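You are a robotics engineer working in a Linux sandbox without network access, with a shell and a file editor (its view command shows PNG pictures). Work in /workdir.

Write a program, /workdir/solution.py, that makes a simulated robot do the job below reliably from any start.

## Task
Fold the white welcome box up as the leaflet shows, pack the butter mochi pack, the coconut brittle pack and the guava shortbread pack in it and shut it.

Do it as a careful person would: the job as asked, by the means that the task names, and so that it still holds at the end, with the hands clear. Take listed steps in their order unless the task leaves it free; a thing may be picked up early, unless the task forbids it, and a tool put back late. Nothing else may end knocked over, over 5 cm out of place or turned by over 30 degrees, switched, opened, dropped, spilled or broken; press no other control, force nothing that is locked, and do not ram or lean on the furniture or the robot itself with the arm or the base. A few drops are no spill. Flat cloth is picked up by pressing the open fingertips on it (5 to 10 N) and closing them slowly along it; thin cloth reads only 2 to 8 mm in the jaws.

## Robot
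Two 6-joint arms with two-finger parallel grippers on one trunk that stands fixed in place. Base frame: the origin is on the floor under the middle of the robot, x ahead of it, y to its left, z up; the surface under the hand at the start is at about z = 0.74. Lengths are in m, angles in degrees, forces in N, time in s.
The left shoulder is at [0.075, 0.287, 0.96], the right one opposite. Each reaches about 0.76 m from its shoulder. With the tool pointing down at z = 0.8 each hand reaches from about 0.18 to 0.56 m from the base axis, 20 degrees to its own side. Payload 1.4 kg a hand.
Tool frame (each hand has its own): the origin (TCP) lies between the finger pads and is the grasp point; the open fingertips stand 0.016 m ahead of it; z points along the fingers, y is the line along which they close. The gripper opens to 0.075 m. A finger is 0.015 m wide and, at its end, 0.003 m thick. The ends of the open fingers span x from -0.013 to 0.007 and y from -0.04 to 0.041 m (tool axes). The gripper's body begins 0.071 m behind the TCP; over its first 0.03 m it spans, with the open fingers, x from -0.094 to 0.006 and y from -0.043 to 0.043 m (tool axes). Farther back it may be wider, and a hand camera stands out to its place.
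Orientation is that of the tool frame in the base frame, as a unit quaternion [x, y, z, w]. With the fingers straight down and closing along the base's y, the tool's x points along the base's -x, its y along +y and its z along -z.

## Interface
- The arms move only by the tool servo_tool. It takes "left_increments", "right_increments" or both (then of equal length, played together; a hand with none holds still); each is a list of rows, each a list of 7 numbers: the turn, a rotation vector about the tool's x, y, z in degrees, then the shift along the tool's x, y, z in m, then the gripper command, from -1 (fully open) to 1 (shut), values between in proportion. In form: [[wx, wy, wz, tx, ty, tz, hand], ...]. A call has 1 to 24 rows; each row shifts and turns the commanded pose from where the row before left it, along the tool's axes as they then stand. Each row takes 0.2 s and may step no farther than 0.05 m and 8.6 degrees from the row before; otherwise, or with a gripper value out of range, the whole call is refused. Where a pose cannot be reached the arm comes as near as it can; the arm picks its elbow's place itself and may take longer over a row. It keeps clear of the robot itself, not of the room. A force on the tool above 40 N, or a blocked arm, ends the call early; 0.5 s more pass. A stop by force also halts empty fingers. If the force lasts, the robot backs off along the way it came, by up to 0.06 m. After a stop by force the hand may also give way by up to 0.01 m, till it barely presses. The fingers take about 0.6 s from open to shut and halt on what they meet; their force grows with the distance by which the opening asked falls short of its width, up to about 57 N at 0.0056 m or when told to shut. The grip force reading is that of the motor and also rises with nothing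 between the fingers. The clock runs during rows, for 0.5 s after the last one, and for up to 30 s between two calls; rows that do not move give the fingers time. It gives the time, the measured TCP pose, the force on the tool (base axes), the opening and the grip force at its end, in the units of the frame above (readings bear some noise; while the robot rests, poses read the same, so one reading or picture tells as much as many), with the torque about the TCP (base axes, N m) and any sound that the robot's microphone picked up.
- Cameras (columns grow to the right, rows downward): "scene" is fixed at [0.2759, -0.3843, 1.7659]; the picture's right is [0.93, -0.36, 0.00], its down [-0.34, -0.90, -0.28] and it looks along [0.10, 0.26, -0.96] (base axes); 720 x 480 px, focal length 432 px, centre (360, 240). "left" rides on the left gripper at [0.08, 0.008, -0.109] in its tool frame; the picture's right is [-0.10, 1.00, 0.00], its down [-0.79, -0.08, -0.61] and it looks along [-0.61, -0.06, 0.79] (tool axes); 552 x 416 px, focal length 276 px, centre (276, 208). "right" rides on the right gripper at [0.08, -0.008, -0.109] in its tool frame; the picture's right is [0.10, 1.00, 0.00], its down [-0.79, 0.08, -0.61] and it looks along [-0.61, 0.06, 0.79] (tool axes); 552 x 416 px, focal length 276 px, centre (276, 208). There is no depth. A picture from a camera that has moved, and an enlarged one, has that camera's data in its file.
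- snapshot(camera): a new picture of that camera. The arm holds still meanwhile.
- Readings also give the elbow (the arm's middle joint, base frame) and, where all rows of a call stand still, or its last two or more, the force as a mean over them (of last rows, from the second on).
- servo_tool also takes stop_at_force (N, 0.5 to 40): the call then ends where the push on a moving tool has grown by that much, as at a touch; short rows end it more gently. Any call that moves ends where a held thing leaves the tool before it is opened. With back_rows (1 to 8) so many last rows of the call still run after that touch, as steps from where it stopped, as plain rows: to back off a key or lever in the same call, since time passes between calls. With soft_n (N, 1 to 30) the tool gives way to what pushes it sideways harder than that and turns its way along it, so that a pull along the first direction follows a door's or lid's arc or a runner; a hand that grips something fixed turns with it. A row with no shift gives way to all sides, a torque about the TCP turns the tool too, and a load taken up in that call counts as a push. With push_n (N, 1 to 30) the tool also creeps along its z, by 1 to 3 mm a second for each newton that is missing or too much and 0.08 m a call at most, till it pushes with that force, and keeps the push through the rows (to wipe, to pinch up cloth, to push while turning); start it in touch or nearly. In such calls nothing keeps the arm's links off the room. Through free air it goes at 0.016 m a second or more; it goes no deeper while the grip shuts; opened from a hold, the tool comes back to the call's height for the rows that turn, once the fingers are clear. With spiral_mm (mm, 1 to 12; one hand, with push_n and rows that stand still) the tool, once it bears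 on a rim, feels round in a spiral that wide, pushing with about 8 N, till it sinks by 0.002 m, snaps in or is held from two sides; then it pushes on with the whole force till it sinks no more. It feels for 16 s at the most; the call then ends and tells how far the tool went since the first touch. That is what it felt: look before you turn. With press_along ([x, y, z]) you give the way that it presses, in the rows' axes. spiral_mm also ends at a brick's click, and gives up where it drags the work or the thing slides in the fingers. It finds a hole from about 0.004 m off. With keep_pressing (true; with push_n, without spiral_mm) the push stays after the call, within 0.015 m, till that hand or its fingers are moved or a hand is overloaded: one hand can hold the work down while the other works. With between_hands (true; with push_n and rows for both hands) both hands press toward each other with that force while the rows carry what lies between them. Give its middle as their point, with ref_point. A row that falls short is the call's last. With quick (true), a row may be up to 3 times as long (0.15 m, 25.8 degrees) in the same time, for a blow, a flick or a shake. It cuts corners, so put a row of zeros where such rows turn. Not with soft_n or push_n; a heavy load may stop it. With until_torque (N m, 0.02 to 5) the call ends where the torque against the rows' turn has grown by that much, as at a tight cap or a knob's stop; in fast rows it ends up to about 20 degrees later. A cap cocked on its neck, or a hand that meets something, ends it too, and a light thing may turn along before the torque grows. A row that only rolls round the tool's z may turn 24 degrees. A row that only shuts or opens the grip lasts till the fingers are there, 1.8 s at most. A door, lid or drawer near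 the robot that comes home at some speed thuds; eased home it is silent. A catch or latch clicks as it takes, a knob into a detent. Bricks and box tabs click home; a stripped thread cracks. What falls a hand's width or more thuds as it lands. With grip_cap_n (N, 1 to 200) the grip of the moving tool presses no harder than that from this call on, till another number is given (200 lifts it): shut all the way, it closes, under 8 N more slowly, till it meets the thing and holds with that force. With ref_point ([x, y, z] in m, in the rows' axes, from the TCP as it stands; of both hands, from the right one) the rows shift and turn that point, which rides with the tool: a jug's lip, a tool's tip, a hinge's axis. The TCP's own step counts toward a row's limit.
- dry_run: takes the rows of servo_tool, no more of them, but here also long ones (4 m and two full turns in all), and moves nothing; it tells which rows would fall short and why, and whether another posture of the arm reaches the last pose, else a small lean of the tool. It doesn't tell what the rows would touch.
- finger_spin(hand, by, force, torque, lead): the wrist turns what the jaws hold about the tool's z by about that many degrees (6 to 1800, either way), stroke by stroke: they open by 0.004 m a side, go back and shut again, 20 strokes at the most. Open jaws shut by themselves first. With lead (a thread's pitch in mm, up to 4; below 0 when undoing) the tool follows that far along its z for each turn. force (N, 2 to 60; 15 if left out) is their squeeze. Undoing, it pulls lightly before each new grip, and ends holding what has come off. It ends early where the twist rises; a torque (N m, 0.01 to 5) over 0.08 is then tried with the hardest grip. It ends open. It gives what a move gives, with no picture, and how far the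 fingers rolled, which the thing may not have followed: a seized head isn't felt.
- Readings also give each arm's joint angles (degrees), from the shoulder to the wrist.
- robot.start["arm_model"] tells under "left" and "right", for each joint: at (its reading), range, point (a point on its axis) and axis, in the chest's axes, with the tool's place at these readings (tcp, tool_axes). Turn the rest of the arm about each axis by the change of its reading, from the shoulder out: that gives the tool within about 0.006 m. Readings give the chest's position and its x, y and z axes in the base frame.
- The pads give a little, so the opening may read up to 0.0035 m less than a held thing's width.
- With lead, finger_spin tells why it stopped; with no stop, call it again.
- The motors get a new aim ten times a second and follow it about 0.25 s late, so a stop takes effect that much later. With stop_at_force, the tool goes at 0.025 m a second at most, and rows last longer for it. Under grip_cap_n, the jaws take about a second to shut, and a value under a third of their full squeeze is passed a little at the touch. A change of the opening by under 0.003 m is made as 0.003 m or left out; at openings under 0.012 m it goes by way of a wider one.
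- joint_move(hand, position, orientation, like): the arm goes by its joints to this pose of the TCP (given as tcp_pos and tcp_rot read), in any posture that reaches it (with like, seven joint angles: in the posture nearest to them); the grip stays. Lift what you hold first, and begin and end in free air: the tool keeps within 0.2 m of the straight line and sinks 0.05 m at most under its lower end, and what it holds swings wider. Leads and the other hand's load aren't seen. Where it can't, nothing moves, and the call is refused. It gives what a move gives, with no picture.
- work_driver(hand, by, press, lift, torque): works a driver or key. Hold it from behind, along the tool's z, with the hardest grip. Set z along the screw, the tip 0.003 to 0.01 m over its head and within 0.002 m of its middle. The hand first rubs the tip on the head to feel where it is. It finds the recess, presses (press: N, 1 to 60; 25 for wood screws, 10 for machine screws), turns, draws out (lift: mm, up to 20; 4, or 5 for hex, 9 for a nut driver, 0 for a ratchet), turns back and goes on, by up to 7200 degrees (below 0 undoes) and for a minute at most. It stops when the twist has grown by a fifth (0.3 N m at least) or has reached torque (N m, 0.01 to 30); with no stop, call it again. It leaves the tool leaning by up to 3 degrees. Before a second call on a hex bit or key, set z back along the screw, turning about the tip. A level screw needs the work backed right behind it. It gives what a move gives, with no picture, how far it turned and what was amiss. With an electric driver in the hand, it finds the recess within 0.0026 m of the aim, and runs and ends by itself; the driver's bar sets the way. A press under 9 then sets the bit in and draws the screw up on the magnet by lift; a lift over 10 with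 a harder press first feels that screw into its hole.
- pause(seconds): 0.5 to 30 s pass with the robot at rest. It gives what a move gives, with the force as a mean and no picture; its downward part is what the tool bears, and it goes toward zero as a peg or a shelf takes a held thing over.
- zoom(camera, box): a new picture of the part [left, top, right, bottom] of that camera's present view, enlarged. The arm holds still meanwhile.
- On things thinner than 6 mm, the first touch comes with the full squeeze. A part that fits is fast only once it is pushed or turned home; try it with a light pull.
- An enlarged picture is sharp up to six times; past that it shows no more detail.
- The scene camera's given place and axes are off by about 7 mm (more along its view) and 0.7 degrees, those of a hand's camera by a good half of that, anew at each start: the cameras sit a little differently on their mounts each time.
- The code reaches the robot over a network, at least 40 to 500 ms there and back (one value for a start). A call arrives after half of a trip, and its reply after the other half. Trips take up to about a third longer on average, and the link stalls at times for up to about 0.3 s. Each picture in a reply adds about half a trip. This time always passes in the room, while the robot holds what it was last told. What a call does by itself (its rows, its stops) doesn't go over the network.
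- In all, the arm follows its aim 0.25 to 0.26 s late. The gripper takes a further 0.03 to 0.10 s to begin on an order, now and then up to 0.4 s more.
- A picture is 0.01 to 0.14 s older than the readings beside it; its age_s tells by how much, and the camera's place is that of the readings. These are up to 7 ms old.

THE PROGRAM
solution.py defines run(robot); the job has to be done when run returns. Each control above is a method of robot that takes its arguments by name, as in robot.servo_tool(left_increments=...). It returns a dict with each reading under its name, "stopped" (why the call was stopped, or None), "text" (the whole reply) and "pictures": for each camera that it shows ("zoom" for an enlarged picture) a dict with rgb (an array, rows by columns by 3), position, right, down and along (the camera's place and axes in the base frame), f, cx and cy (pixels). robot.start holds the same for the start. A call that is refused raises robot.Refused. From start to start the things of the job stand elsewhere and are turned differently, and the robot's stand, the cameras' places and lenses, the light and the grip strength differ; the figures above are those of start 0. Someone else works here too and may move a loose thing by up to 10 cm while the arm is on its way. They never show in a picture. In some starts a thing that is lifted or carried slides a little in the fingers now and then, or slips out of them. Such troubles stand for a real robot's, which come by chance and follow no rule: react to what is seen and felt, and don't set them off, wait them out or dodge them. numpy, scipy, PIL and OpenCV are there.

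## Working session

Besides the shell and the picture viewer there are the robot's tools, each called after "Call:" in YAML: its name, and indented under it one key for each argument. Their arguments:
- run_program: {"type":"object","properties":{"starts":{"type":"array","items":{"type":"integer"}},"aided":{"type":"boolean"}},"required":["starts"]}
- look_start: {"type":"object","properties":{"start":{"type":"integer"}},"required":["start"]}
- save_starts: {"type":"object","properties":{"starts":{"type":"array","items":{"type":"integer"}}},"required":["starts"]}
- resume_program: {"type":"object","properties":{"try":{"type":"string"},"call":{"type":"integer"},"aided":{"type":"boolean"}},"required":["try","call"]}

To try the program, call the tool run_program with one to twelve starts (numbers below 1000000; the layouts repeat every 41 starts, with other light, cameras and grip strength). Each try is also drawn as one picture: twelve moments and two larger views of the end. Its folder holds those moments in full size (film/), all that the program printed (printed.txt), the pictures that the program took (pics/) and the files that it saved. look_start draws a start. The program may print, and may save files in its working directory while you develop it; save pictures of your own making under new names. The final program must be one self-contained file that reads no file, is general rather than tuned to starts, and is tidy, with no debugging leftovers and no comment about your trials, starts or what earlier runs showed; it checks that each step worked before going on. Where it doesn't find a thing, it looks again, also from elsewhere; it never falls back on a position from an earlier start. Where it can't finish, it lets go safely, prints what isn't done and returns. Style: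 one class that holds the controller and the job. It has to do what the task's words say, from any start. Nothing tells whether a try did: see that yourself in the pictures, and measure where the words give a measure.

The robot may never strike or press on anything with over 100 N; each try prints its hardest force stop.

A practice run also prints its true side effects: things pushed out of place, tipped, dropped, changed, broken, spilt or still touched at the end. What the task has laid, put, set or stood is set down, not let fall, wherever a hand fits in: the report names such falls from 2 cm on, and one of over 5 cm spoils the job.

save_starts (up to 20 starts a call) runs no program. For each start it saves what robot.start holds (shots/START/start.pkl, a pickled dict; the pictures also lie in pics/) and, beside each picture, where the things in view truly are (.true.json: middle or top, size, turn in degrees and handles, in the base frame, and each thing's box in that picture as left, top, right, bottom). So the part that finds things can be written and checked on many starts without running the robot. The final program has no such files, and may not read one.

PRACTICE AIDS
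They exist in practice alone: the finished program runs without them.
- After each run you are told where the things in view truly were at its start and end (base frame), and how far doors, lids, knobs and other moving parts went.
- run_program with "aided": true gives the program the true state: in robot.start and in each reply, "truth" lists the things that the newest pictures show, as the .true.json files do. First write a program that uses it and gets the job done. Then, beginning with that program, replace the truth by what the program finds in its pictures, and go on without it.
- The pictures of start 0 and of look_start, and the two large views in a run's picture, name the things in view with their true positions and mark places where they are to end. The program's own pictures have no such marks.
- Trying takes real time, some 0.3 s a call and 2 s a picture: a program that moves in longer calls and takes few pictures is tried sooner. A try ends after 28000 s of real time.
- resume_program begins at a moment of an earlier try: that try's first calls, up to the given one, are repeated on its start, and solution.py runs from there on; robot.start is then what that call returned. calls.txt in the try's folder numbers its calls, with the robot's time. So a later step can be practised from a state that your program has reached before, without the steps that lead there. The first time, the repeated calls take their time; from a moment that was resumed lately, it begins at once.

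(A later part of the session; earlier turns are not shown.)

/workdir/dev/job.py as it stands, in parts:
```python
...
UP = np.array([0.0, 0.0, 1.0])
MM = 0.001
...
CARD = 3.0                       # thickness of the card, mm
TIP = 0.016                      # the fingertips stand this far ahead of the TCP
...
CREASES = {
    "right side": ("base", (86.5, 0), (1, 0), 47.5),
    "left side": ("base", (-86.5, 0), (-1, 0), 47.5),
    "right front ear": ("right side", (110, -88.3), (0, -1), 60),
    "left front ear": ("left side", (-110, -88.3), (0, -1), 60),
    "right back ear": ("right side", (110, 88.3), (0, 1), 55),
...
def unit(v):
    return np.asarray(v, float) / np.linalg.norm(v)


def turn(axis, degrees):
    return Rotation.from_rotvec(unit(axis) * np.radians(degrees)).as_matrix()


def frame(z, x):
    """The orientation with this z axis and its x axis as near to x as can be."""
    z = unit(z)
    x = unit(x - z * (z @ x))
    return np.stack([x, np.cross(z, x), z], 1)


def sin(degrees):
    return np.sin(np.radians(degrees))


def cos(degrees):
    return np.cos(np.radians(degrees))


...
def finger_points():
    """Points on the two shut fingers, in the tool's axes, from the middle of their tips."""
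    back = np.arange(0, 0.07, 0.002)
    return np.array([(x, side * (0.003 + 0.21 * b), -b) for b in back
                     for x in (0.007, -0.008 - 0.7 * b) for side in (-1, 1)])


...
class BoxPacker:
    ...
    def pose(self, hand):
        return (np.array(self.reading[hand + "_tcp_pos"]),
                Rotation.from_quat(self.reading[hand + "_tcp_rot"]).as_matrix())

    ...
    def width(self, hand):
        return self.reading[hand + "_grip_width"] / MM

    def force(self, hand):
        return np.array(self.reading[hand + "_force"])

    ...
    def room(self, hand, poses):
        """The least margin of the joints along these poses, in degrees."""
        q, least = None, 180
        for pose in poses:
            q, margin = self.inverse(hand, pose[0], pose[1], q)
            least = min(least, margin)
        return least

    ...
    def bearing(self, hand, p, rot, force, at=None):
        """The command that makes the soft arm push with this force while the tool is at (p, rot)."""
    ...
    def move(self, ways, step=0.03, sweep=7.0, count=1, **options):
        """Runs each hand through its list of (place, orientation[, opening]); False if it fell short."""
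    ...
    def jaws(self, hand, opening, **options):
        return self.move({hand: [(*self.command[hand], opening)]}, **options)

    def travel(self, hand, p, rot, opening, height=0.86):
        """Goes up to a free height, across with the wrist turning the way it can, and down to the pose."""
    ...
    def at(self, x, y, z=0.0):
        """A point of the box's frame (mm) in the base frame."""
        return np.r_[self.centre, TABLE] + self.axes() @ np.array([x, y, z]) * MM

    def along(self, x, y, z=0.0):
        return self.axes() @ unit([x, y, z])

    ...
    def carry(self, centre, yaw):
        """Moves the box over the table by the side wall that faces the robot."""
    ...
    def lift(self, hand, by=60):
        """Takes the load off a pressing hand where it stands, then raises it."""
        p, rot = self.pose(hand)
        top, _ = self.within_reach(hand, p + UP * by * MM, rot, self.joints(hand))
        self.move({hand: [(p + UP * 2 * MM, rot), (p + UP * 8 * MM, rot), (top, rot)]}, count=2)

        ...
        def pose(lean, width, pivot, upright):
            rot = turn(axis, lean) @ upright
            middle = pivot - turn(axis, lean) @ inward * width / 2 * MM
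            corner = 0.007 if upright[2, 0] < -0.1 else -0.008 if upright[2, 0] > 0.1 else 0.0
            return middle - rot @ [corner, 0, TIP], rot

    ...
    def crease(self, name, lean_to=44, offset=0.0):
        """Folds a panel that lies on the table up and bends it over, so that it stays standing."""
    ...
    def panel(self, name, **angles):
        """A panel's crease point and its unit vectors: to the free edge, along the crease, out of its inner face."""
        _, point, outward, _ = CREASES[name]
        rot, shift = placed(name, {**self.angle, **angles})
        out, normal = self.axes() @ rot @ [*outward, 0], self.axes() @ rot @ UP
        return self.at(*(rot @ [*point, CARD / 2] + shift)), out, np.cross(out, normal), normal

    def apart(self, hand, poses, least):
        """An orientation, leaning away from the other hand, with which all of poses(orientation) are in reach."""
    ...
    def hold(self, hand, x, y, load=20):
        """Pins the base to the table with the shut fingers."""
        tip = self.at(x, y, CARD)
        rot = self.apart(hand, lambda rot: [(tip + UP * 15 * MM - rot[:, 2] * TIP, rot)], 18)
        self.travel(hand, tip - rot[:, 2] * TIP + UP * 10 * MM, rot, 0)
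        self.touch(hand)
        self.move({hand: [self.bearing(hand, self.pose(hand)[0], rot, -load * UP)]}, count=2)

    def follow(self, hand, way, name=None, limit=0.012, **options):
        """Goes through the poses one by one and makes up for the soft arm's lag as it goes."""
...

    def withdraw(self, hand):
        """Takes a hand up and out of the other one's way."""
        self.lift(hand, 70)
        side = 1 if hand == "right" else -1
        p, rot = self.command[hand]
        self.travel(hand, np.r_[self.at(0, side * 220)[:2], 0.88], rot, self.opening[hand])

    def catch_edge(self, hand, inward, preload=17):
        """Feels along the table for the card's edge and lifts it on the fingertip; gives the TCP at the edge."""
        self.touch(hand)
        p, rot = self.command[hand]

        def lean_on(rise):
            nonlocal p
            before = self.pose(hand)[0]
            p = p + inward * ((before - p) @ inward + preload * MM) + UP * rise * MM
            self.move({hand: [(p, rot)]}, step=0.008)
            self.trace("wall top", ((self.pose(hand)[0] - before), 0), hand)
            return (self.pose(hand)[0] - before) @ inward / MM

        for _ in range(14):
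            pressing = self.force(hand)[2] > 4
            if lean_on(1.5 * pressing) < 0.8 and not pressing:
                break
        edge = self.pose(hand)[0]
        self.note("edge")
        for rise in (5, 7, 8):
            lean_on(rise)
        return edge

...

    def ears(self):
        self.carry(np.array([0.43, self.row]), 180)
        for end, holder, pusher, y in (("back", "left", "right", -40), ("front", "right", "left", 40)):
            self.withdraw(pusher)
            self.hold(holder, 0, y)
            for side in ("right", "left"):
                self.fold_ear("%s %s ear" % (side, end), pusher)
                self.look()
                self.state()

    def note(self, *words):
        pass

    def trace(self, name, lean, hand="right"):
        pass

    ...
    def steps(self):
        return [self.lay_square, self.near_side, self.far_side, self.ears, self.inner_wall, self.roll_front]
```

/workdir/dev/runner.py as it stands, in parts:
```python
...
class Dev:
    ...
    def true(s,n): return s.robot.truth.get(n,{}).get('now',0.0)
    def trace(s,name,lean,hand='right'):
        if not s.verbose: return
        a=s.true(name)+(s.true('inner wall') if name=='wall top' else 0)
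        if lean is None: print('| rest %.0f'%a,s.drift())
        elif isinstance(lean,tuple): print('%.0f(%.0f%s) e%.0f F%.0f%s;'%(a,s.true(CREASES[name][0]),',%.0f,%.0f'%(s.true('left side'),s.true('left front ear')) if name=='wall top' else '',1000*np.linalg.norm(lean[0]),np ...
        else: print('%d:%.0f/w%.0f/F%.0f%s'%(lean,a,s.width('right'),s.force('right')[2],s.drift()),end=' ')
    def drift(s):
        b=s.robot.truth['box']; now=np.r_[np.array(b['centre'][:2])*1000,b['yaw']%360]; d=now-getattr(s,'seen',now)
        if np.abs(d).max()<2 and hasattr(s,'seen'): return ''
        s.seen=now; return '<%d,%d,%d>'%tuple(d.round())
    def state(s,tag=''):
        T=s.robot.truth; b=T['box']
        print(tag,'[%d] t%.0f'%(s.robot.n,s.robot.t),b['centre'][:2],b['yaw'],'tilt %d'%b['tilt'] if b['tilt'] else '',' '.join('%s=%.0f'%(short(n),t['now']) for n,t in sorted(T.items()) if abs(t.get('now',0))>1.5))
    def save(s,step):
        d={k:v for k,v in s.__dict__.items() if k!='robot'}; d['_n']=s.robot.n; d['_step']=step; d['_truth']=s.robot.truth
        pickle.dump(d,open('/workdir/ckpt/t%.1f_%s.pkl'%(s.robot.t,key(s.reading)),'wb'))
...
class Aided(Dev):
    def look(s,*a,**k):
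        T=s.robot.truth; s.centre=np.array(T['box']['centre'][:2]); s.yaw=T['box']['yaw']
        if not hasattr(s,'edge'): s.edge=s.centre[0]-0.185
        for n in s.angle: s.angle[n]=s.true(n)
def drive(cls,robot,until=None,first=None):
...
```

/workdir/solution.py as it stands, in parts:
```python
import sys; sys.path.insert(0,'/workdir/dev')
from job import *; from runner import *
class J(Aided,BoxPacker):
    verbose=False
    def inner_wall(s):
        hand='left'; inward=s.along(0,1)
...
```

View /workdir/runs/037_start5/film/11_607s.png

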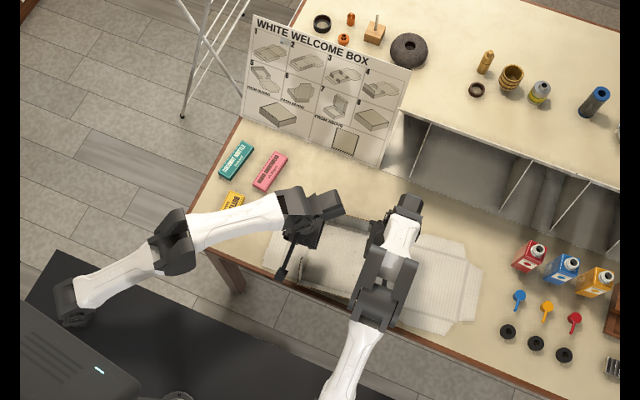

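```bash
cd /workdir; python3 - <<'E'
import re
s=open('dev/job.py').read()
a=s.index("    def catch_edge("); b=s.index("    def ears(self):")
new='''    def take_wall(self, y=0.0):
        """Grips the side wall that faces the robot from above; gives the TCP's pose."""
        hand = "right"
        p = self.at(88.5, y, 18) + UP * TIP
        rot = max((frame(-UP, self.along(0, side)) for side in (1, -1)), key=lambda rot: self.room(hand, [(p, rot)]))
        self.travel(hand, p + self.along(1, 0) * 6 * MM, rot, 55)
        self.move({hand: [(p, rot, 0)]}, count=6, grip_cap_n=30)
        return p, rot

    def front_pose(self, u, z, lean, width, pitch):
        """The left tool with its inner fingertip u inside the front crease and z over the table."""
        rot = turn(self.along(0, 1), pitch) @ turn(self.along(1, 0), lean) @ frame(-UP, self.along(1, 0))
        inner = np.sign(rot[:, 1] @ self.along(0, 1)) * rot[:, 1]
        return self.at(0, u - 91.5, z) - inner * width / 2 * MM - rot[:, 2] * TIP, rot, width

    def inner_wall(self):
        self.withdraw("left")
        self.lift("right")
        p, rot = self.take_wall(-10)
        hinge, tilt = self.at(0, 91.5), turn(self.along(1, 0), -8)
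        self.move({"right": [(hinge + tilt @ (p - hinge) + UP * 3 * MM, tilt @ rot)]}, count=4)
        self.state()
        under = [(-116, 12, 40, 0), (-100, 10, 40, 0), (-78, 10, 40, 0)]
        for pitch in range(0, 40, 4):
            if self.room("left", [self.front_pose(*row, pitch) for row in under]) > 6:
                break
        self.note(pitch)
        self.travel("left", *self.front_pose(*under[0], pitch))
        self.follow("left", [self.front_pose(*row, pitch) for row in under[1:]], "wall top")
        self.move({"right": [(p, rot)]}, count=4)
        self.jaws("right", 40, count=2, grip_cap_n=200)
        self.lift("right")
        self.look()
        self.hold("right", 0, 45, 26)

    def roll_front(self):
        hand = "left"
        rise = [(-70, 26, 36, 0), (-60, 44, 32, 0), (-50, 58, 30, 20),
                (-36, 70, 30, 50), (-18, 78, 30, 55), (2, 82, 30, 55), (22, 78, 30, 55), (37, 66, 30, 55),
                (43, 51, 28, 52), (41, 37, 20, 45), (33, 24, 10, 33), (22, 17, 4, 22)]
        for pitch in range(0, 40, 4):
            if self.room(hand, [self.front_pose(*row, pitch) for row in rise]) > 6:
                break
        self.note("pitch", pitch)
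        self.follow(hand, [self.front_pose(*row, pitch) for row in rise], "wall top")
        self.jaws(hand, 0, count=8, grip_cap_n=35)
        self.note(self.width(hand))
        self.state()
        self.jaws(hand, 30, count=3, grip_cap_n=200)
        self.lift(hand)

'''
open('dev/job.py','w').write(s[:a]+new+s[b:])
s=open('dev/runner.py').read()
s=s.replace("""        elif isinstance(lean,tuple): print(""","""        elif isinstance(lean,tuple) and name=='wall top': print('%.0f,%.0f,%.0f s%.0f,%.0f e%.0f,%.0f d%.0f F%.0f%s;'%(*[s.true(n) for n in ('front wall','wall top','inner wall','right side','left side','right front ear','left front ear')],1000*np.linalg.norm(lean[0]),np.linalg.norm(s.force(hand)),s.drift()))
        elif isinstance(lean,tuple): print(""")
open('dev/runner.py','w').write(s)
open('solution.py','w').write('''import sys; sys.path.insert(0,'/workdir/dev')
from job import *; from runner import *
class J(Aided,BoxPacker): pass
def run(robot): drive(J,robot)
''')
E
```

```text
(no output)
```

Call:
resume_program:
  try: "runs/036_start5"
  call: 345
  aided: true

```text
start 5: the program ran to its end; ended at 508 s after 43 calls; force stops 0; side effects: wb box is still touched; picture: runs/043_start5/film.png
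truly, at the start (base frame, m): white welcome box middle [0.519, -0.19, 0.741], turned 170.0 degrees; butter mochi pack middle [0.431, 0.134, 0.751], turned 91.0 degrees; white welcome box inside top [0.519, -0.191, 0.743], turned 170.0 degrees; coconut brittle pack middle [0.577, 0.183, 0.749], turned -99.0 degrees; guava shortbread pack middle [0.583, 0.083, 0.75], turned -98.0 degrees; white welcome box right side middle [0.41, -0.171, 0.741], turned to 0.0 degrees (shut 90.0, open 0.0); white welcome box right front ear middle [0.43, -0.056, 0.741], turned to -0.0 degrees (shut 90.0, open 0.0); white welcome box inner wall middle [0.547, -0.022, 0.741], turned to 0.0 degrees (shut 90.0, open 0.0); white welcome box right back ear middle [0.391, -0.285, 0.741], turned to 0.0 degrees (shut 90.0, open 0.0); white welcome box wall top middle [0.543, -0.049, 0.741], turned to -0.0 degrees (shut 90.0, open 0.0); white welcome box front wall middle [0.538, -0.076, 0.741], turned to -0.0 degrees (shut 90.0, open 0.0); white welcome box back wall middle [0.5, -0.304, 0.741], turned to -0.0 degrees (shut 90.0, open 0.0); white welcome box right lid wing middle [0.382, -0.399, 0.741], turned to 0.0 degrees (shut 90.0, open 0.0); white welcome box left front ear middle [0.648, -0.092, 0.741], turned to -0.0 degrees (shut 90.0, open 0.0)
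truly, at the end (base frame, m): white welcome box middle [0.431, -0.195, 0.741], turned -177.0 degrees; butter mochi pack middle [0.431, 0.134, 0.751], turned 91.0 degrees; white welcome box inside top [0.431, -0.197, 0.743], turned -177.0 degrees; coconut brittle pack middle [0.577, 0.183, 0.749], turned -99.0 degrees; guava shortbread pack middle [0.583, 0.083, 0.75], turned -98.0 degrees; white welcome box inner wall middle [0.424, -0.08, 0.811], turned to 8.6 degrees (shut 90.0, open 0.0); white welcome box back wall middle [0.437, -0.311, 0.742], turned to 0.0 degrees (shut 90.0, open 0.0); white welcome box left back ear middle [0.503, -0.283, 0.772], turned to 83.4 degrees (shut 90.0, open 0.0); white welcome box right back ear middle [0.366, -0.288, 0.773], turned to 87.2 degrees (shut 90.0, open 0.0); white welcome box wall top middle [0.424, -0.076, 0.784], turned to 35.6 degrees (shut 90.0, open 0.0); white welcome box front wall middle [0.425, -0.09, 0.761], turned to 54.6 degrees (shut 90.0, open 0.0); white welcome box right front ear middle [0.358, -0.107, 0.774], turned to 82.0 degrees (shut 90.0, open 0.0); white welcome box left side middle [0.523, -0.19, 0.765], turned to 74.6 degrees (shut 90.0, open 0.0); white welcome box right side middle [0.336, -0.2, 0.764], turned to 69.8 degrees (shut 90.0, open 0.0); white welcome box left front ear middle [0.49, -0.102, 0.772], turned to 87.2 degrees (shut 90.0, open 0.0); white welcome box lid middle [0.443, -0.421, 0.742], turned to -0.0 degrees (shut 90.0, open 0.0)
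truly, parts that move: white welcome box right side turns from 90 (shut) to 0 (open) degrees: 0 at the start, 0 to 90.4 on the way, 69.8 at the end; white welcome box right front ear turns from 90 (shut) to 0 (open) degrees: -0 at the start, -0 to 132.6 on the way, 82 at the end; white welcome box inner wall turns from 90 (shut) to 0 (open) degrees: 0 at the start, 0 to 24.4 on the way, 8.6 at the end; white welcome box right back ear turns from 90 (shut) to 0 (open) degrees: 0 at the start, 0 to 87.5 on the way, 87.2 at the end; white welcome box wall top turns from 90 (shut) to 0 (open) degrees: -0 at the start, -0 to 67.6 on the way, 35.6 at the end; white welcome box front wall turns from 90 (shut) to 0 (open) degrees: -0 at the start, -0 to 96.5 on the way, 54.6 at the end; white welcome box back wall turns from 90 (shut) to 0 (open) degrees: -0 at the start, -0 to 4.8 on the way, 0 at the end; white welcome box right lid wing turns from 90 (shut) to 0 (open) degrees: 0 at the start, 0 to 0 on the way, 0 at the end
 [351] t463 [0.434, -0.178] -175.0 tilt 7 bw=5 lbe=84 lfe=87 ls=71 rbe=87 rfe=82 rs=88
   0
0,-0,0 s88,71 e82,87 d3 F7<3,2,3>;
1,-0,0 s88,71 e82,87 d3 F8<-2,-8,-2>;
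== inner_wall [372] t489 [0.431, -0.194] -177.0  fw=5 iw=2 lbe=83 lfe=87 ls=71 rbe=87 rfe=82 rs=70 wt=2
   pitch 12
7,6,5 s70,71 e82,87 d20 F10<-1,-9,0>;
3,38,18 s70,71 e82,87 d7 F7;
16,52,14 s70,71 e82,87 d3 F4;
27,57,14 s70,71 e82,87 d2 F5;
47,50,12 s70,71 e82,87 d5 F8;
63,52,12 s70,71 e82,87 d5 F9;
81,51,12 s70,71 e95,94 d6 F9;
95,51,12 s73,74 e117,116 d9 F9;
96,51,17 s75,76 e122,120 d15 F18;
96,51,20 s76,77 e123,122 d24 F28;
96,50,24 s77,78 e125,123 d29 F28;
96,56,19 s78,78 e128,128 d31 F30;
   0.0
 [385] t503 [0.431, -0.195] -177.0  fw=96 iw=10 lbe=83 lfe=132 ls=79 rbe=87 rfe=132 rs=78 wt=64
== roll_front [388] t508 [0.431, -0.195] -177.0  fw=55 iw=9 lbe=83 lfe=87 ls=75 rbe=87 rfe=82 rs=70 wt=36
```

```bash
cd /workdir; ls runs/043_start5/film; python3 - <<'E'
from PIL import Image
import glob
fs=sorted(glob.glob('runs/043_start5/film/*.png'))[6:12]
W=Image.new('RGB',(1440,800))
for i,f in enumerate(fs):
    W.paste(Image.open(f).crop((210,160,450,360)).resize((480,400),Image.LANCZOS),(i%3*480,i//3*400))
W.save('pics/a.png')
E
```

```text
00_448s.png
01_448s.png
02_473s.png
03_473s.png
04_473s.png
05_473s.png
06_498s.png
07_498s.png
08_498s.png
09_498s.png
10_508s.png
11_508s.png
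```

View /workdir/pics/a.png

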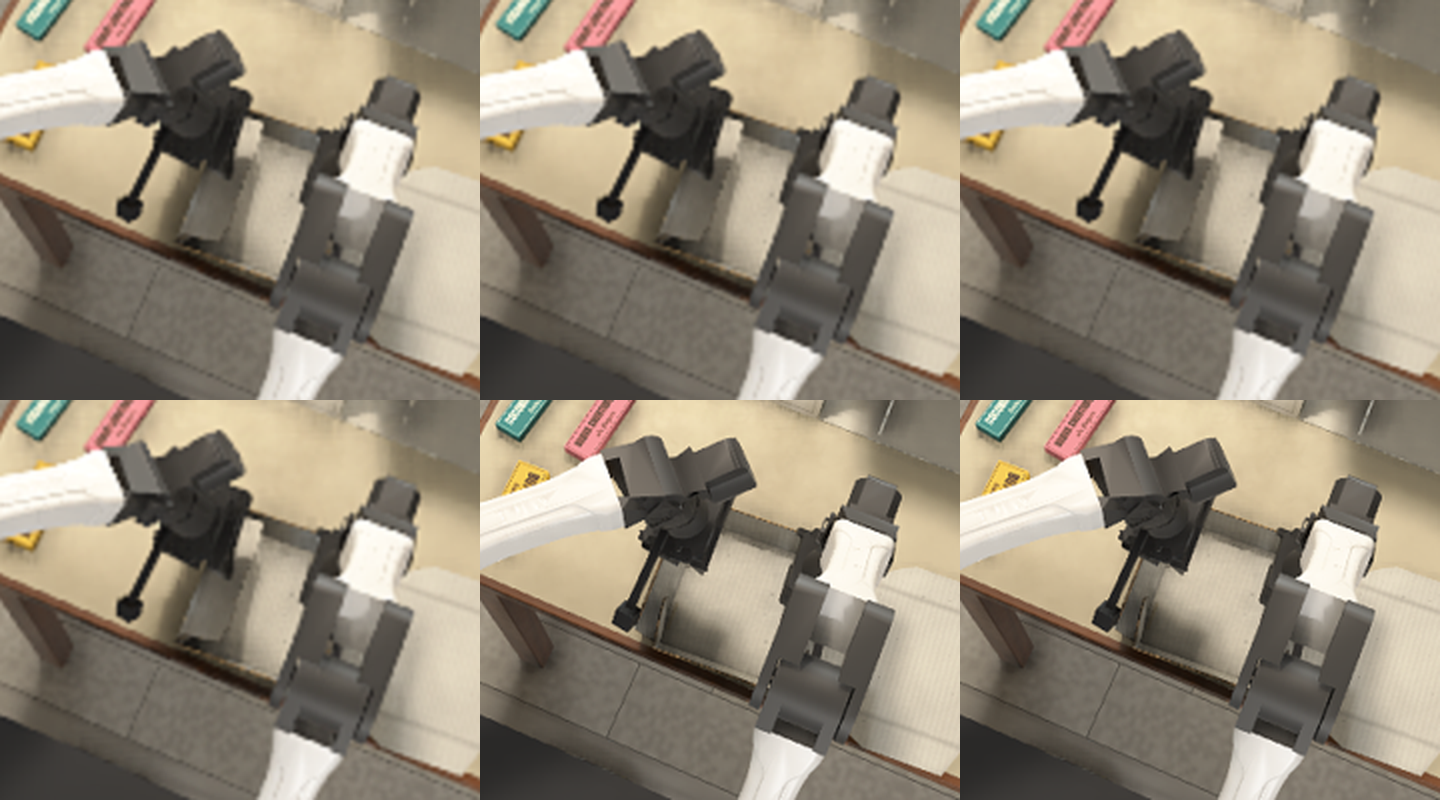

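```bash
cd /workdir; python3 - <<'E'
s=open('dev/job.py').read()
a=s.index("    def withdraw(")
new='''    def against(self, name, angle, offset, radius, rot, clear=0.0):
        """The pose in which the shut fingers touch a panel's outer face, their tips this far from its crease."""
        hinge, out, along, normal = self.panel(name, **{name: angle})
        points = finger_points() @ rot.T
        points = points[points @ out < (CREASES[name][3] + 1 - radius) * MM + max(0, np.min(points @ out))]
        tip = (hinge + along * offset * MM + out * radius * MM
               - normal * ((CARD / 2 + clear) * MM + np.max(points @ normal)))
        return tip - rot[:, 2] * TIP, rot

    def bend_over(self, name, hand, over, towards, offset=50):
        """Pushes a standing panel over and down, so that it springs back to square and no farther."""
        depth = CREASES[name][3]
        offset *= np.sign(self.panel(name)[2] @ towards)
        first = min(self.angle[name], 90)
        angles = np.r_[np.arange(first + 20, over - 8, 18), over - 8, over]

        def pose(angle, rot, clear=0.0):
            return self.against(name, angle, offset, depth - np.interp(angle, (70, 140), (18, 11)), rot, clear)

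        rot = self.apart(hand, lambda rot: [pose(first, rot, 9)] + [pose(a, rot) for a in angles[::2]], 10)
        self.travel(hand, *pose(first, rot, 9), 0)
        self.follow(hand, [pose(a, rot) for a in angles], name)
        self.move({hand: [pose(a, rot, 4) for a in (135, 110, 90)]})
        self.lift(hand)
        self.trace(name, None)

'''
s=s[:a]+new+s[a:]
s=s.replace('''    def ears(self):
        self.carry(np.array([0.43, self.row]), 180)
        for end, holder, pusher, y in (("back", "left", "right", -40), ("front", "right", "left", 40)):
            self.withdraw(pusher)
            self.hold(holder, 0, y)
''','''    def square_sides(self):
        self.carry(np.array([0.43, self.row]), 180)
        self.withdraw("right")
        self.hold("left", 0, -40)
        for name in ("right side", "left side"):
            self.bend_over(name, "right", 158, self.along(0, 1))
            self.look()

    def ears(self):
        for end, holder, pusher, y in (("back", "left", "right", -40), ("front", "right", "left", 40)):
            if end == "front":
                self.withdraw(pusher)
                self.hold(holder, 0, y)
''')
s=s.replace("self.far_side, self.ears,","self.far_side, self.square_sides, self.ears,")
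open('dev/job.py','w').write(s)
s=open('dev/runner.py').read()
s=s.replace("s.true(CREASES[name][0]),',%.0f,%.0f'%(s.true('left side'),s.true('left front ear')) if name=='wall top' else '',","s.true(CREASES[name][0]),'',")
open('dev/runner.py','w').write(s)
open('solution.py','w').write('''import sys; sys.path.insert(0,'/workdir/dev')
from job import *; from runner import *
class J(Aided,BoxPacker): pass
def run(robot): drive(J,robot,until='ears')
''')
E
```

```text
(no output)
```

Call:
resume_program:
  try: "runs/029_start5"
  call: 260
  aided: true

```text
start 5: the program ran to its end; ended at 474 s after 103 calls; force stops 0; side effects: wb box is still touched; picture: runs/044_start5/film.png
truly, at the start (base frame, m): white welcome box middle [0.519, -0.19, 0.741], turned 170.0 degrees; butter mochi pack middle [0.431, 0.134, 0.751], turned 91.0 degrees; white welcome box inside top [0.519, -0.191, 0.743], turned 170.0 degrees; coconut brittle pack middle [0.577, 0.183, 0.749], turned -99.0 degrees; guava shortbread pack middle [0.583, 0.083, 0.75], turned -98.0 degrees; white welcome box right side middle [0.41, -0.171, 0.741], turned to 0.0 degrees (shut 90.0, open 0.0); white welcome box right front ear middle [0.43, -0.056, 0.741], turned to -0.0 degrees (shut 90.0, open 0.0); white welcome box inner wall middle [0.547, -0.022, 0.741], turned to 0.0 degrees (shut 90.0, open 0.0); white welcome box right back ear middle [0.391, -0.285, 0.741], turned to 0.0 degrees (shut 90.0, open 0.0); white welcome box wall top middle [0.543, -0.049, 0.741], turned to -0.0 degrees (shut 90.0, open 0.0); white welcome box front wall middle [0.538, -0.076, 0.741], turned to -0.0 degrees (shut 90.0, open 0.0); white welcome box back wall middle [0.5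, -0.304, 0.741], turned to -0.0 degrees (shut 90.0, open 0.0); white welcome box right lid wing middle [0.382, -0.399, 0.741], turned to 0.0 degrees (shut 90.0, open 0.0); white welcome box left front ear middle [0.648, -0.092, 0.741], turned to -0.0 degrees (shut 90.0, open 0.0)
truly, at the end (base frame, m): white welcome box middle [0.431, -0.18, 0.741], turned -178.0 degrees; butter mochi pack middle [0.431, 0.134, 0.751], turned 91.0 degrees; white welcome box inside top [0.431, -0.182, 0.743], turned -178.0 degrees; coconut brittle pack middle [0.577, 0.183, 0.749], turned -99.0 degrees; guava shortbread pack middle [0.583, 0.083, 0.75], turned -98.0 degrees; white welcome box left front ear middle [0.493, -0.087, 0.773], turned to 86.7 degrees (shut 90.0, open 0.0); white welcome box back wall middle [0.435, -0.296, 0.741], turned to 0.0 degrees (shut 90.0, open 0.0); white welcome box right back ear middle [0.366, -0.273, 0.773], turned to 86.2 degrees (shut 90.0, open 0.0); white welcome box left back ear middle [0.503, -0.268, 0.773], turned to 85.2 degrees (shut 90.0, open 0.0); white welcome box right side middle [0.336, -0.184, 0.764], turned to 71.4 degrees (shut 90.0, open 0.0); white welcome box left side middle [0.524, -0.176, 0.764], turned to 72.0 degrees (shut 90.0, open 0.0); white welcome box front wall middle [0.426, -0.064, 0.742], turned to -0.0 degrees (shut 90.0, open 0.0); white welcome box wall top middle [0.425, -0.037, 0.742], turned to -0.0 degrees (shut 90.0, open 0.0); white welcome box inner wall middle [0.424, -0.01, 0.742], turned to 0.0 degrees (shut 90.0, open 0.0); white welcome box right front ear middle [0.36, -0.09, 0.773], turned to 81.0 degrees (shut 90.0, open 0.0); white welcome box lid middle [0.44, -0.406, 0.741], turned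 to -0.0 degrees (shut 90.0, open 0.0)
truly, parts that move: white welcome box right side turns from 90 (shut) to 0 (open) degrees: 0 at the start, 0 to 135.9 on the way, 71.4 at the end; white welcome box right front ear turns from 90 (shut) to 0 (open) degrees: -0 at the start, -2.6 to 152.9 on the way, 81 at the end; white welcome box inner wall turns from 90 (shut) to 0 (open) degrees: 0 at the start, 0 to 0 on the way, 0 at the end; white welcome box right back ear turns from 90 (shut) to 0 (open) degrees: 0 at the start, -2.6 to 158.9 on the way, 86.2 at the end; white welcome box wall top turns from 90 (shut) to 0 (open) degrees: -0 at the start, -0 to -0 on the way, -0 at the end; white welcome box front wall turns from 90 (shut) to 0 (open) degrees: -0 at the start, -0 to 0.1 on the way, -0 at the end; white welcome box back wall turns from 90 (shut) to 0 (open) degrees: -0 at the start, -0 to -0 on the way, 0 at the end; white welcome box right lid wing turns from 90 (shut) to 0 (open) degrees: 0 at the start, 0 to 0 on the way, 0 at the end
83(0) e7 F5<0,0,0>; 101(0) e4 F6; 117(0) e6 F7; 131(0) e6 F7; 135(0) e9 F11; 136(0) e16 F12; | rest 75 
90(0) e6 F12; 98(0) e7 F12; 118(0) e6 F10; 135(0) e8 F9; 135(0) e9 F7; 136(0) e16 F11; | rest 78 
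== square_sides [301] t397 [0.431, -0.18] -178.0  ls=78 rs=75
7(75) e3 F4; 36(76) e2 F5; 59(76) e2 F5; 78(77) e3 F2; 103(78) e2 F4; 127(75) e3 F3; 159(73) e2 F5; 159(71) e1 F5; 159(71) e1 F3; | rest 86 
 [313] t414 [0.431, -0.18] -178.0  ls=78 rbe=86 rs=71
12(81) e6 F9; 34(83) e2 F9; 58(81) e1 F8; 81(82) e3 F8; 101(82) e3 F4; 135(82) e3 F8; 161(82) e2 F7; 156(72) e2 F5; 156(71) e1 F6; | rest 85 
 [325] t428 [0.431, -0.18] -178.0  lbe=85 ls=69 rbe=86 rs=71
8(71) e2 F6; 35(76) e1 F7; 57(76) e2 F8; 77(76) e2 F6; 95(76) e1 F10; 114(74) e2 F11; 147(74) e2 F13; 150(73) e1 F1; 153(73) e3 F9; | rest 81 
 [350] t458 [0.431, -0.18] -178.0  lbe=85 ls=69 rbe=86 rfe=81 rs=71
10(75) e3 F10; 30(81) e2 F10; 50(81) e2 F7; 72(78) e3 F9; 96(78) e1 F12; 126(76) e3 F10; 160(73) e2 F14; 162(72) e2 F11; 160(72) e1 F4; | rest 87 
 [362] t474 [0.431, -0.18] -178.0  lbe=85 lfe=87 ls=72 rbe=86 rfe=81 rs=71
== ears [363] t474 [0.431, -0.18] -178.0  lbe=85 lfe=87 ls=72 rbe=86 rfe=81 rs=71
```

```bash
cd /workdir; cat > solution.py <<'E'
import sys; sys.path.insert(0,'/workdir/dev')
from job import *; from runner import *
class J(Aided,BoxPacker):
    def ears(s):
        name='right side'; hand='right'; offset=50*np.sign(s.panel(name)[2]@s.along(0,1))
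        pose=lambda a,rot,c=0: s.against(name,a,offset,47.5-np.interp(a,(70,140),(18,8)),rot,c)
        rot=s.apart(hand,lambda rot:[pose(75,rot,9),pose(135,rot)],10)
        for wait,push in ((0,0),(60,0),(0,22)):
            s.travel(hand,*pose(75,rot,9),0)
            s.follow(hand,[pose(a,rot) for a in (100,120,135,140)],name)
            if push:
                n=s.panel(name,**{name:135})[3]
                s.move({hand:[s.bearing(hand,*pose(135,rot),n*push)]},count=3); print('pushed',s.true(name),s.force(hand))
            for _ in range(wait//30): s.reading=s.robot.pause(seconds=30)
            s.move({hand:[pose(a,rot,4) for a in (135,110,90)]}); s.lift(hand); s.trace(name,None)
        s.reading=s.robot.pause(seconds=30); s.lift(hand); s.state()
        raise RuntimeError('x')
def run(robot): drive(J,robot,until='ears')
E
```

```text
(no output)
```

Call:
resume_program:
  try: "runs/044_start5"
  call: 301
  aided: true

```text
start 5: the program ran to its end; ended at 521 s after 26 calls; force stops 0; side effects: wb box is still touched; picture: runs/045_start5/film.png
truly, at the start (base frame, m): white welcome box middle [0.519, -0.19, 0.741], turned 170.0 degrees; butter mochi pack middle [0.431, 0.134, 0.751], turned 91.0 degrees; white welcome box inside top [0.519, -0.191, 0.743], turned 170.0 degrees; coconut brittle pack middle [0.577, 0.183, 0.749], turned -99.0 degrees; guava shortbread pack middle [0.583, 0.083, 0.75], turned -98.0 degrees; white welcome box right side middle [0.41, -0.171, 0.741], turned to 0.0 degrees (shut 90.0, open 0.0); white welcome box right front ear middle [0.43, -0.056, 0.741], turned to -0.0 degrees (shut 90.0, open 0.0); white welcome box inner wall middle [0.547, -0.022, 0.741], turned to 0.0 degrees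 (shut 90.0, open 0.0); white welcome box right back ear middle [0.391, -0.285, 0.741], turned to 0.0 degrees (shut 90.0, open 0.0); white welcome box wall top middle [0.543, -0.049, 0.741], turned to -0.0 degrees (shut 90.0, open 0.0); white welcome box front wall middle [0.538, -0.076, 0.741], turned to -0.0 degrees (shut 90.0, open 0.0); white welcome box back wall middle [0.5, -0.304, 0.741], turned to -0.0 degrees (shut 90.0, open 0.0); white welcome box right lid wing middle [0.382, -0.399, 0.741], turned to 0.0 degrees (shut 90.0, open 0.0); white welcome box left front ear middle [0.648, -0.092, 0.741], turned to -0.0 degrees (shut 90.0, open 0.0)
truly, at the end (base frame, m): white welcome box middle [0.434, -0.18, 0.741], turned -176.0 degrees; butter mochi pack middle [0.431, 0.134, 0.751], turned 91.0 degrees; white welcome box inside top [0.434, -0.182, 0.743], turned -176.0 degrees; coconut brittle pack middle [0.577, 0.183, 0.749], turned -99.0 degrees; guava shortbread pack middle [0.583, 0.083, 0.75], turned -98.0 degrees; white welcome box front wall middle [0.426, -0.065, 0.742], turned to 0.0 degrees (shut 90.0, open 0.0); white welcome box wall top middle [0.424, -0.038, 0.742], turned to -0.0 degrees (shut 90.0, open 0.0); white welcome box left side middle [0.525, -0.175, 0.765], turned to 77.7 degrees (shut 90.0, open 0.0); white welcome box right side middle [0.344, -0.186, 0.765], turned to 81.2 degrees (shut 90.0, open 0.0); white welcome box right front ear middle [0.335, -0.069, 0.765], turned to -1.0 degrees (shut 90.0, open 0.0); white welcome box inner wall middle [0.423, -0.011, 0.742], turned to 0.0 degrees (shut 90.0, open 0.0); white welcome box right back ear middle [0.351, -0.301, 0.765], turned to -1.0 degrees (shut 90.0, open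 0.0); white welcome box back wall middle [0.441, -0.296, 0.742], turned to 0.0 degrees (shut 90.0, open 0.0); white welcome box left back ear middle [0.533, -0.289, 0.765], turned to -1.2 degrees (shut 90.0, open 0.0); white welcome box right lid wing middle [0.348, -0.416, 0.742], turned to 0.0 degrees (shut 90.0, open 0.0); white welcome box lid middle [0.448, -0.406, 0.742], turned to -0.0 degrees (shut 90.0, open 0.0)
truly, parts that move: white welcome box right side turns from 90 (shut) to 0 (open) degrees: 0 at the start, 0 to 140.6 on the way, 81.2 at the end; white welcome box right front ear turns from 90 (shut) to 0 (open) degrees: -0 at the start, -11.1 to -0 on the way, -1 at the end; white welcome box inner wall turns from 90 (shut) to 0 (open) degrees: 0 at the start, 0 to 0 on the way, 0 at the end; white welcome box right back ear turns from 90 (shut) to 0 (open) degrees: 0 at the start, -11.1 to 0.9 on the way, -1 at the end; white welcome box wall top turns from 90 (shut) to 0 (open) degrees: -0 at the start, -0 to -0 on the way, -0 at the end; white welcome box front wall turns from 90 (shut) to 0 (open) degrees: -0 at the start, -0 to 0.1 on the way, 0 at the end; white welcome box back wall turns from 90 (shut) to 0 (open) degrees: -0 at the start, -0 to -0 on the way, 0 at the end; white welcome box right lid wing turns from 90 (shut) to 0 (open) degrees: 0 at the start, 0 to 0 on the way, 0 at the end
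92(0) e7 F6; 111(0) e6 F7; 127(0) e4 F7; 134(0) e2 F8; | rest 75 
93(0) e5 F5; 111(0) e6 F7; 126(0) e5 F7; 135(0) e2 F9; | rest 78 
92(0) e5 F5; 112(0) e6 F6; 126(0) e4 F8; 134(0) e2 F8; pushed 140.6 [-7.8  1.9  4.3]
| rest 81 <3,0,2>
 [327] t520 [0.434, -0.18] -176.0  ls=78 rs=81
FAIL x
 [327] t520 [0.434, -0.18] -176.0  ls=78 rs=81
```

```bash
cd /workdir; cat > solution.py <<'E'
import sys; sys.path.insert(0,'/workdir/dev')
from job import *; from runner import *
class J(Aided,BoxPacker):
    def ears(s):
      for name in ('right side','left side'):
        hand='right'; offset=50*np.sign(s.panel(name)[2]@s.along(0,1))
        pose=lambda a,rot,c=0: s.against(name,a,offset,47.5-np.interp(a,(70,140),(18,9)),rot,c)
        rot=s.apart(hand,lambda rot:[pose(75,rot,9),pose(135,rot)],10)
        s.travel(hand,*pose(75,rot,9),0)
        s.follow(hand,[pose(a,rot) for a in (100,120,135)],name)
        for a,push in ((140,10),(145,14),(150,18),(155,20),(158,22)):
            n=s.panel(name,**{name:a})[3]
            s.move({hand:[s.bearing(hand,*pose(a,rot),unit(n-0.3*UP)*push)]},count=2); print('pushed',a,s.true(name),s.true(name.split()[0]+' back ear'),s.force(hand),(s.pose(hand)[0]-pose(a,rot)[0])*1000,s.drift())
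        s.move({hand:[pose(a,rot,4) for a in (135,110,90)]}); s.lift(hand); s.trace(name,None); s.look()
      s.state()
      raise RuntimeError('x')
def run(robot): drive(J,robot,until='ears')
E
```

```text
(no output)
```

Call:
resume_program:
  try: "runs/044_start5"
  call: 301
  aided: true

```text
start 5: the program ran to its end; ended at 427 s after 22 calls; force stops 0; side effects: wb box is still touched; picture: runs/046_start5/film.png
truly, at the start (base frame, m): white welcome box middle [0.519, -0.19, 0.741], turned 170.0 degrees; butter mochi pack middle [0.431, 0.134, 0.751], turned 91.0 degrees; white welcome box inside top [0.519, -0.191, 0.743], turned 170.0 degrees; coconut brittle pack middle [0.577, 0.183, 0.749], turned -99.0 degrees; guava shortbread pack middle [0.583, 0.083, 0.75], turned -98.0 degrees; white welcome box right side middle [0.41, -0.171, 0.741], turned to 0.0 degrees (shut 90.0, open 0.0); white welcome box right front ear middle [0.43, -0.056, 0.741], turned to -0.0 degrees (shut 90.0, open 0.0); white welcome box inner wall middle [0.547, -0.022, 0.741], turned to 0.0 degrees (shut 90.0, open 0.0); white welcome box right back ear middle [0.391, -0.285, 0.741], turned to 0.0 degrees (shut 90.0, open 0.0); white welcome box wall top middle [0.543, -0.049, 0.741], turned to -0.0 degrees (shut 90.0, open 0.0); white welcome box front wall middle [0.538, -0.076, 0.741], turned to -0.0 degrees (shut 90.0, open 0.0); white welcome box back wall middle [0.5, -0.304, 0.741], turned to -0.0 degrees (shut 90.0, open 0.0); white welcome box right lid wing middle [0.382, -0.399, 0.741], turned to 0.0 degrees (shut 90.0, open 0.0); white welcome box left front ear middle [0.648, -0.092, 0.741], turned to -0.0 degrees (shut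 90.0, open 0.0)
truly, at the end (base frame, m): white welcome box middle [0.431, -0.18, 0.741], turned -178.0 degrees; butter mochi pack middle [0.431, 0.134, 0.751], turned 91.0 degrees; white welcome box inside top [0.431, -0.182, 0.743], turned -178.0 degrees; coconut brittle pack middle [0.577, 0.183, 0.749], turned -99.0 degrees; guava shortbread pack middle [0.583, 0.083, 0.75], turned -98.0 degrees; white welcome box front wall middle [0.426, -0.064, 0.741], turned to 0.0 degrees (shut 90.0, open 0.0); white welcome box wall top middle [0.425, -0.037, 0.741], turned to -0.0 degrees (shut 90.0, open 0.0); white welcome box left side middle [0.52, -0.176, 0.765], turned to 82.2 degrees (shut 90.0, open 0.0); white welcome box left back ear middle [0.525, -0.291, 0.765], turned to -0.8 degrees (shut 90.0, open 0.0); white welcome box right side middle [0.342, -0.184, 0.766], turned to 84.6 degrees (shut 90.0, open 0.0); white welcome box left front ear middle [0.516, -0.059, 0.765], turned to -0.8 degrees (shut 90.0, open 0.0); white welcome box inner wall middle [0.424, -0.01, 0.742], turned to 0.0 degrees (shut 90.0, open 0.0); white welcome box right front ear middle [0.328, -0.068, 0.765], turned to -18.4 degrees (shut 90.0, open 0.0); white welcome box back wall middle [0.435, -0.296, 0.741], turned to 0.0 degrees (shut 90.0, open 0.0); white welcome box left lid wing middle [0.54, -0.405, 0.742], turned to 0.0 degrees (shut 90.0, open 0.0); white welcome box lid middle [0.44, -0.406, 0.742], turned to -0.0 degrees (shut 90.0, open 0.0)
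truly, parts that move: white welcome box right side turns from 90 (shut) to 0 (open) degrees: 0 at the start, 0 to 150.2 on the way, 84.6 at the end; white welcome box right front ear turns from 90 (shut) to 0 (open) degrees: -0 at the start, -39.6 to -0 on the way, -18.4 at the end; white welcome box inner wall turns from 90 (shut) to 0 (open) degrees: 0 at the start, 0 to 0 on the way, 0 at the end; white welcome box right back ear turns from 90 (shut) to 0 (open) degrees: 0 at the start, 0 to 0 on the way, 0 at the end; white welcome box wall top turns from 90 (shut) to 0 (open) degrees: -0 at the start, -0 to -0 on the way, -0 at the end; white welcome box front wall turns from 90 (shut) to 0 (open) degrees: -0 at the start, -0 to -0 on the way, 0 at the end; white welcome box back wall turns from 90 (shut) to 0 (open) degrees: -0 at the start, -0 to -0 on the way, 0 at the end; white welcome box right lid wing turns from 90 (shut) to 0 (open) degrees: 0 at the start, 0 to 0 on the way, 0 at the end
91(0) e8 F6; 111(0) e6 F7; 126(0) e4 F8; pushed 140 135.6 -1.2 [1.5 0.  1.7] [-3.646 -2.306 -3.198] 
pushed 145 138.2 -1.2 [-8.9 -1.2  7. ] [-4.778 -2.405 -2.077] 
pushed 150 142.7 -1.2 [-10.   -1.4  11.3] [-5.043 -2.095 -1.861] 
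pushed 155 146.4 -1.2 [-7.7 -2.  16.9] [-6.305 -2.574 -1.179] 
pushed 158 150.2 -1.2 [-7.  -0.6 17.3] [-6.105 -2.816 -1.297] 
| rest 85 
94(0) e6 F12; 106(0) e8 F8; 127(0) e4 F10; pushed 140 136.2 -3.1 [2.7 1.1 6.4] [ 3.127 -1.846 -3.628] 
pushed 145 138.8 -8.0 [8.2 0.5 7.2] [ 7.984 -2.35  -6.171] 
pushed 150 140.2 -12.0 [ 3.9 -0.7  9.3] [12.887 -2.163 -8.132] 
pushed 155 140.3 -12.4 [10.8  1.1  9.1] [19.001 -1.985 -8.936] 
pushed 158 140.0 -12.2 [ 9.2  0.9 11.2] [20.58  -2.544 -9.508] 
| rest 82 
 [323] t427 [0.431, -0.18] -178.0  ls=82 rfe=-18 rs=85
FAIL x
 [323] t427 [0.431, -0.18] -178.0  ls=82 rfe=-18 rs=85
```

```bash
cd /workdir; python3 - <<'E'
s=open('dev/job.py').read()
a=s.index("    def roll_front(self):"); b=s.index("    def square_sides(self):")
new='''    @staticmethod
    def staple(front, inner, reach=36, low=28):
        """Inner fingertip (u, z), lean and opening that hold the front wall and the inner wall in these directions."""
        def way(angle):
            return np.array([-cos(angle), sin(angle)])

        top = front + np.clip(0.62 * (inner - front), 0, 95)
        crease = np.array([0, CARD / 2]) + 48.2 * way(front) + 6.7 * way(top)
        tip = crease + reach * way(inner) + CARD / 2 * way(inner - 90)
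        span = tip - (np.array([0, CARD / 2]) + low * way(front) + CARD / 2 * way(front - 90))
        return (*tip, np.degrees(np.arctan2(span[1], span[0])), np.linalg.norm(span))

    def roll_front(self):
        hand = "left"
        rise = [(-70, 26, 40, 0), (-60, 44, 42, 0), (-50, 58, 48, 20), (-36, 70, 54, 50), (-18, 76, 58, 52)]
        rise += [self.staple(*angles) for angles in ((55, 140), (57, 155), (62, 167), (70, 176), (78, 185), (85, 196),
                                                     (89, 210), (90, 226), (90, 242), (90, 256))]
        print(np.array(rise).round().tolist())
        for pitch in range(0, 40, 4):
            if self.room(hand, [self.front_pose(*row, pitch) for row in rise]) > 6:
                break
        self.note("pitch", pitch)
        self.follow(hand, [self.front_pose(*row, pitch) for row in rise], "wall top")
        self.jaws(hand, 0, count=8, grip_cap_n=35)
        self.note(self.width(hand))
        self.state()
        self.jaws(hand, 30, count=3, grip_cap_n=200)
        self.lift(hand)

'''
open('dev/job.py','w').write(s[:a]+new+s[b:])
open('solution.py','w').write('''import sys; sys.path.insert(0,'/workdir/dev')
from job import *; from runner import *
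class J(Aided,BoxPacker): pass
def run(robot): drive(J,robot)
''')
E
```

```text
(no output)
```

Call:
resume_program:
  try: "runs/043_start5"
  call: 372
  aided: true

```text
start 5: the program ran to its end; ended at 513 s after 19 calls; force stops 0; side effects: wb box is still touched; wb box inner is still touched; picture: runs/047_start5/film.png
truly, at the start (base frame, m): white welcome box middle [0.519, -0.19, 0.741], turned 170.0 degrees; butter mochi pack middle [0.431, 0.134, 0.751], turned 91.0 degrees; white welcome box inside top [0.519, -0.191, 0.743], turned 170.0 degrees; coconut brittle pack middle [0.577, 0.183, 0.749], turned -99.0 degrees; guava shortbread pack middle [0.583, 0.083, 0.75], turned -98.0 degrees; white welcome box right side middle [0.41, -0.171, 0.741], turned to 0.0 degrees (shut 90.0, open 0.0); white welcome box right front ear middle [0.43, -0.056, 0.741], turned to -0.0 degrees (shut 90.0, open 0.0); white welcome box inner wall middle [0.547, -0.022, 0.741], turned to 0.0 degrees (shut 90.0, open 0.0); white welcome box right back ear middle [0.391, -0.285, 0.741], turned to 0.0 degrees (shut 90.0, open 0.0); white welcome box wall top middle [0.543, -0.049, 0.741], turned to -0.0 degrees (shut 90.0, open 0.0); white welcome box front wall middle [0.538, -0.076, 0.741], turned to -0.0 degrees (shut 90.0, open 0.0); white welcome box back wall middle [0.5, -0.304, 0.741], turned to -0.0 degrees (shut 90.0, open 0.0); white welcome box right lid wing middle [0.382, -0.399, 0.741], turned to 0.0 degrees (shut 90.0, open 0.0); white welcome box left front ear middle [0.648, -0.092, 0.741], turned to -0.0 degrees (shut 90.0, open 0.0)
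truly, at the end (base frame, m): white welcome box middle [0.43, -0.198, 0.741], turned -177.0 degrees; butter mochi pack middle [0.431, 0.134, 0.751], turned 91.0 degrees; white welcome box inside top [0.43, -0.2, 0.743], turned -177.0 degrees; coconut brittle pack middle [0.577, 0.183, 0.749], turned -99.0 degrees; guava shortbread pack middle [0.583, 0.083, 0.75], turned -98.0 degrees; white welcome box inner wall middle [0.424, -0.1, 0.794], turned to 4.9 degrees (shut 90.0, open 0.0); white welcome box wall top middle [0.423, -0.078, 0.78], turned to 93.7 degrees (shut 90.0, open 0.0); white welcome box front wall middle [0.424, -0.091, 0.76], turned to 48.5 degrees (shut 90.0, open 0.0); white welcome box back wall middle [0.437, -0.314, 0.742], turned to 0.0 degrees (shut 90.0, open 0.0); white welcome box right front ear middle [0.348, -0.12, 0.778], turned to 100.6 degrees (shut 90.0, open 0.0); white welcome box left back ear middle [0.511, -0.285, 0.776], turned to 83.3 degrees (shut 90.0, open 0.0); white welcome box right back ear middle [0.357, -0.292, 0.777], turned to 87.1 degrees (shut 90.0, open 0.0); white welcome box left side middle [0.529, -0.192, 0.762], turned to 59.4 degrees (shut 90.0, open 0.0); white welcome box right side middle [0.33, -0.204, 0.761], turned to 54.2 degrees (shut 90.0, open 0.0); white welcome box left front ear middle [0.499, -0.109, 0.777], turned to 97.2 degrees (shut 90.0, open 0.0); white welcome box lid middle [0.444, -0.424, 0.742], turned to -0.0 degrees (shut 90.0, open 0.0)
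truly, parts that move: white welcome box right side turns from 90 (shut) to 0 (open) degrees: 0 at the start, 0 to 90.4 on the way, 54.2 at the end; white welcome box right front ear turns from 90 (shut) to 0 (open) degrees: -0 at the start, -0 to 165.7 on the way, 100.6 at the end; white welcome box inner wall turns from 90 (shut) to 0 (open) degrees: 0 at the start, 0 to 17.2 on the way, 4.9 at the end; white welcome box right back ear turns from 90 (shut) to 0 (open) degrees: 0 at the start, 0 to 87.5 on the way, 87.1 at the end; white welcome box wall top turns from 90 (shut) to 0 (open) degrees: -0 at the start, -0 to 146.1 on the way, 93.7 at the end; white welcome box front wall turns from 90 (shut) to 0 (open) degrees: -0 at the start, -0 to 116.5 on the way, 48.5 at the end; white welcome box back wall turns from 90 (shut) to 0 (open) degrees: -0 at the start, -0 to 4.8 on the way, 0 at the end; white welcome box right lid wing turns from 90 (shut) to 0 (open) degrees: 0 at the start, 0 to 0 on the way, 0 at the end
[[-70.0, 26.0, 40.0, 0.0], [-60.0, 44.0, 42.0, 0.0], [-50.0, 58.0, 48.0, 20.0], [-36.0, 70.0, 54.0, 50.0], [-18.0, 76.0, 58.0, 52.0], [1.0, 72.0, 69.0, 51.0], [9.0, 64.0, 58.0, 48.0], [16.0, 59.0, 48.0, 45.0], [24.0, 55.0, 39.0, 45.0], [31.0, 51.0, 30.0, 45.0], [37.0, 44.0, 20.0, 43.0], [38.0, 35.0, 8.0, 40.0], [33.0, 26.0, -7.0, 34.0], [25.0, 18.0, -23.0, 29.0], [17.0, 15.0, -39.0, 24.0]]
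   pitch 36
6,5,4 s70,71 e82,87 d21 F9<-1,-9,0>;
3,28,17 s70,71 e82,87 d13 F9<-1,-3,0>;
23,45,14 s70,71 e82,87 d7 F5;
42,38,11 s70,71 e82,87 d8 F6;
59,33,8 s70,71 e82,87 d3 F7;
82,29,7 s69,71 e86,87 d6 F5;
90,29,7 s69,71 e98,97 d11 F3;
97,31,6 s69,71 e110,112 d12 F2;
100,37,6 s67,69 e124,128 d12 F5;
105,39,7 s66,68 e143,147 d13 F9;
108,52,8 s64,66 e148,152 d15 F13;
112,63,8 s60,60 e156,156 d18 F14;
116,81,8 s54,55 e164,164 d19 F14;
 >>386 left : row 3 (row 3: the arm can't take that pose from this posture; short by 0.002 m and 5.0 degree
97,128,10 s52,56 e166,167 d27 F12;
97,131,8 s52,56 e166,167 d14 F4;
   28.0
 [388] t508 [0.43, -0.198] -177.0  fw=97 iw=7 lbe=83 lfe=167 ls=56 rbe=87 rfe=166 rs=52 wt=132
 >>390 left : row 6 (row 6: the arm can't take that pose from this posture; short by 0.01 m and 0.0 degrees
 >>390 stopped in row 6 (left hand): the held thing left the tool
== roll_front [391] t513 [0.43, -0.198] -177.0  fw=48 iw=5 lbe=83 lfe=97 ls=59 rbe=87 rfe=101 rs=54 wt=94
```

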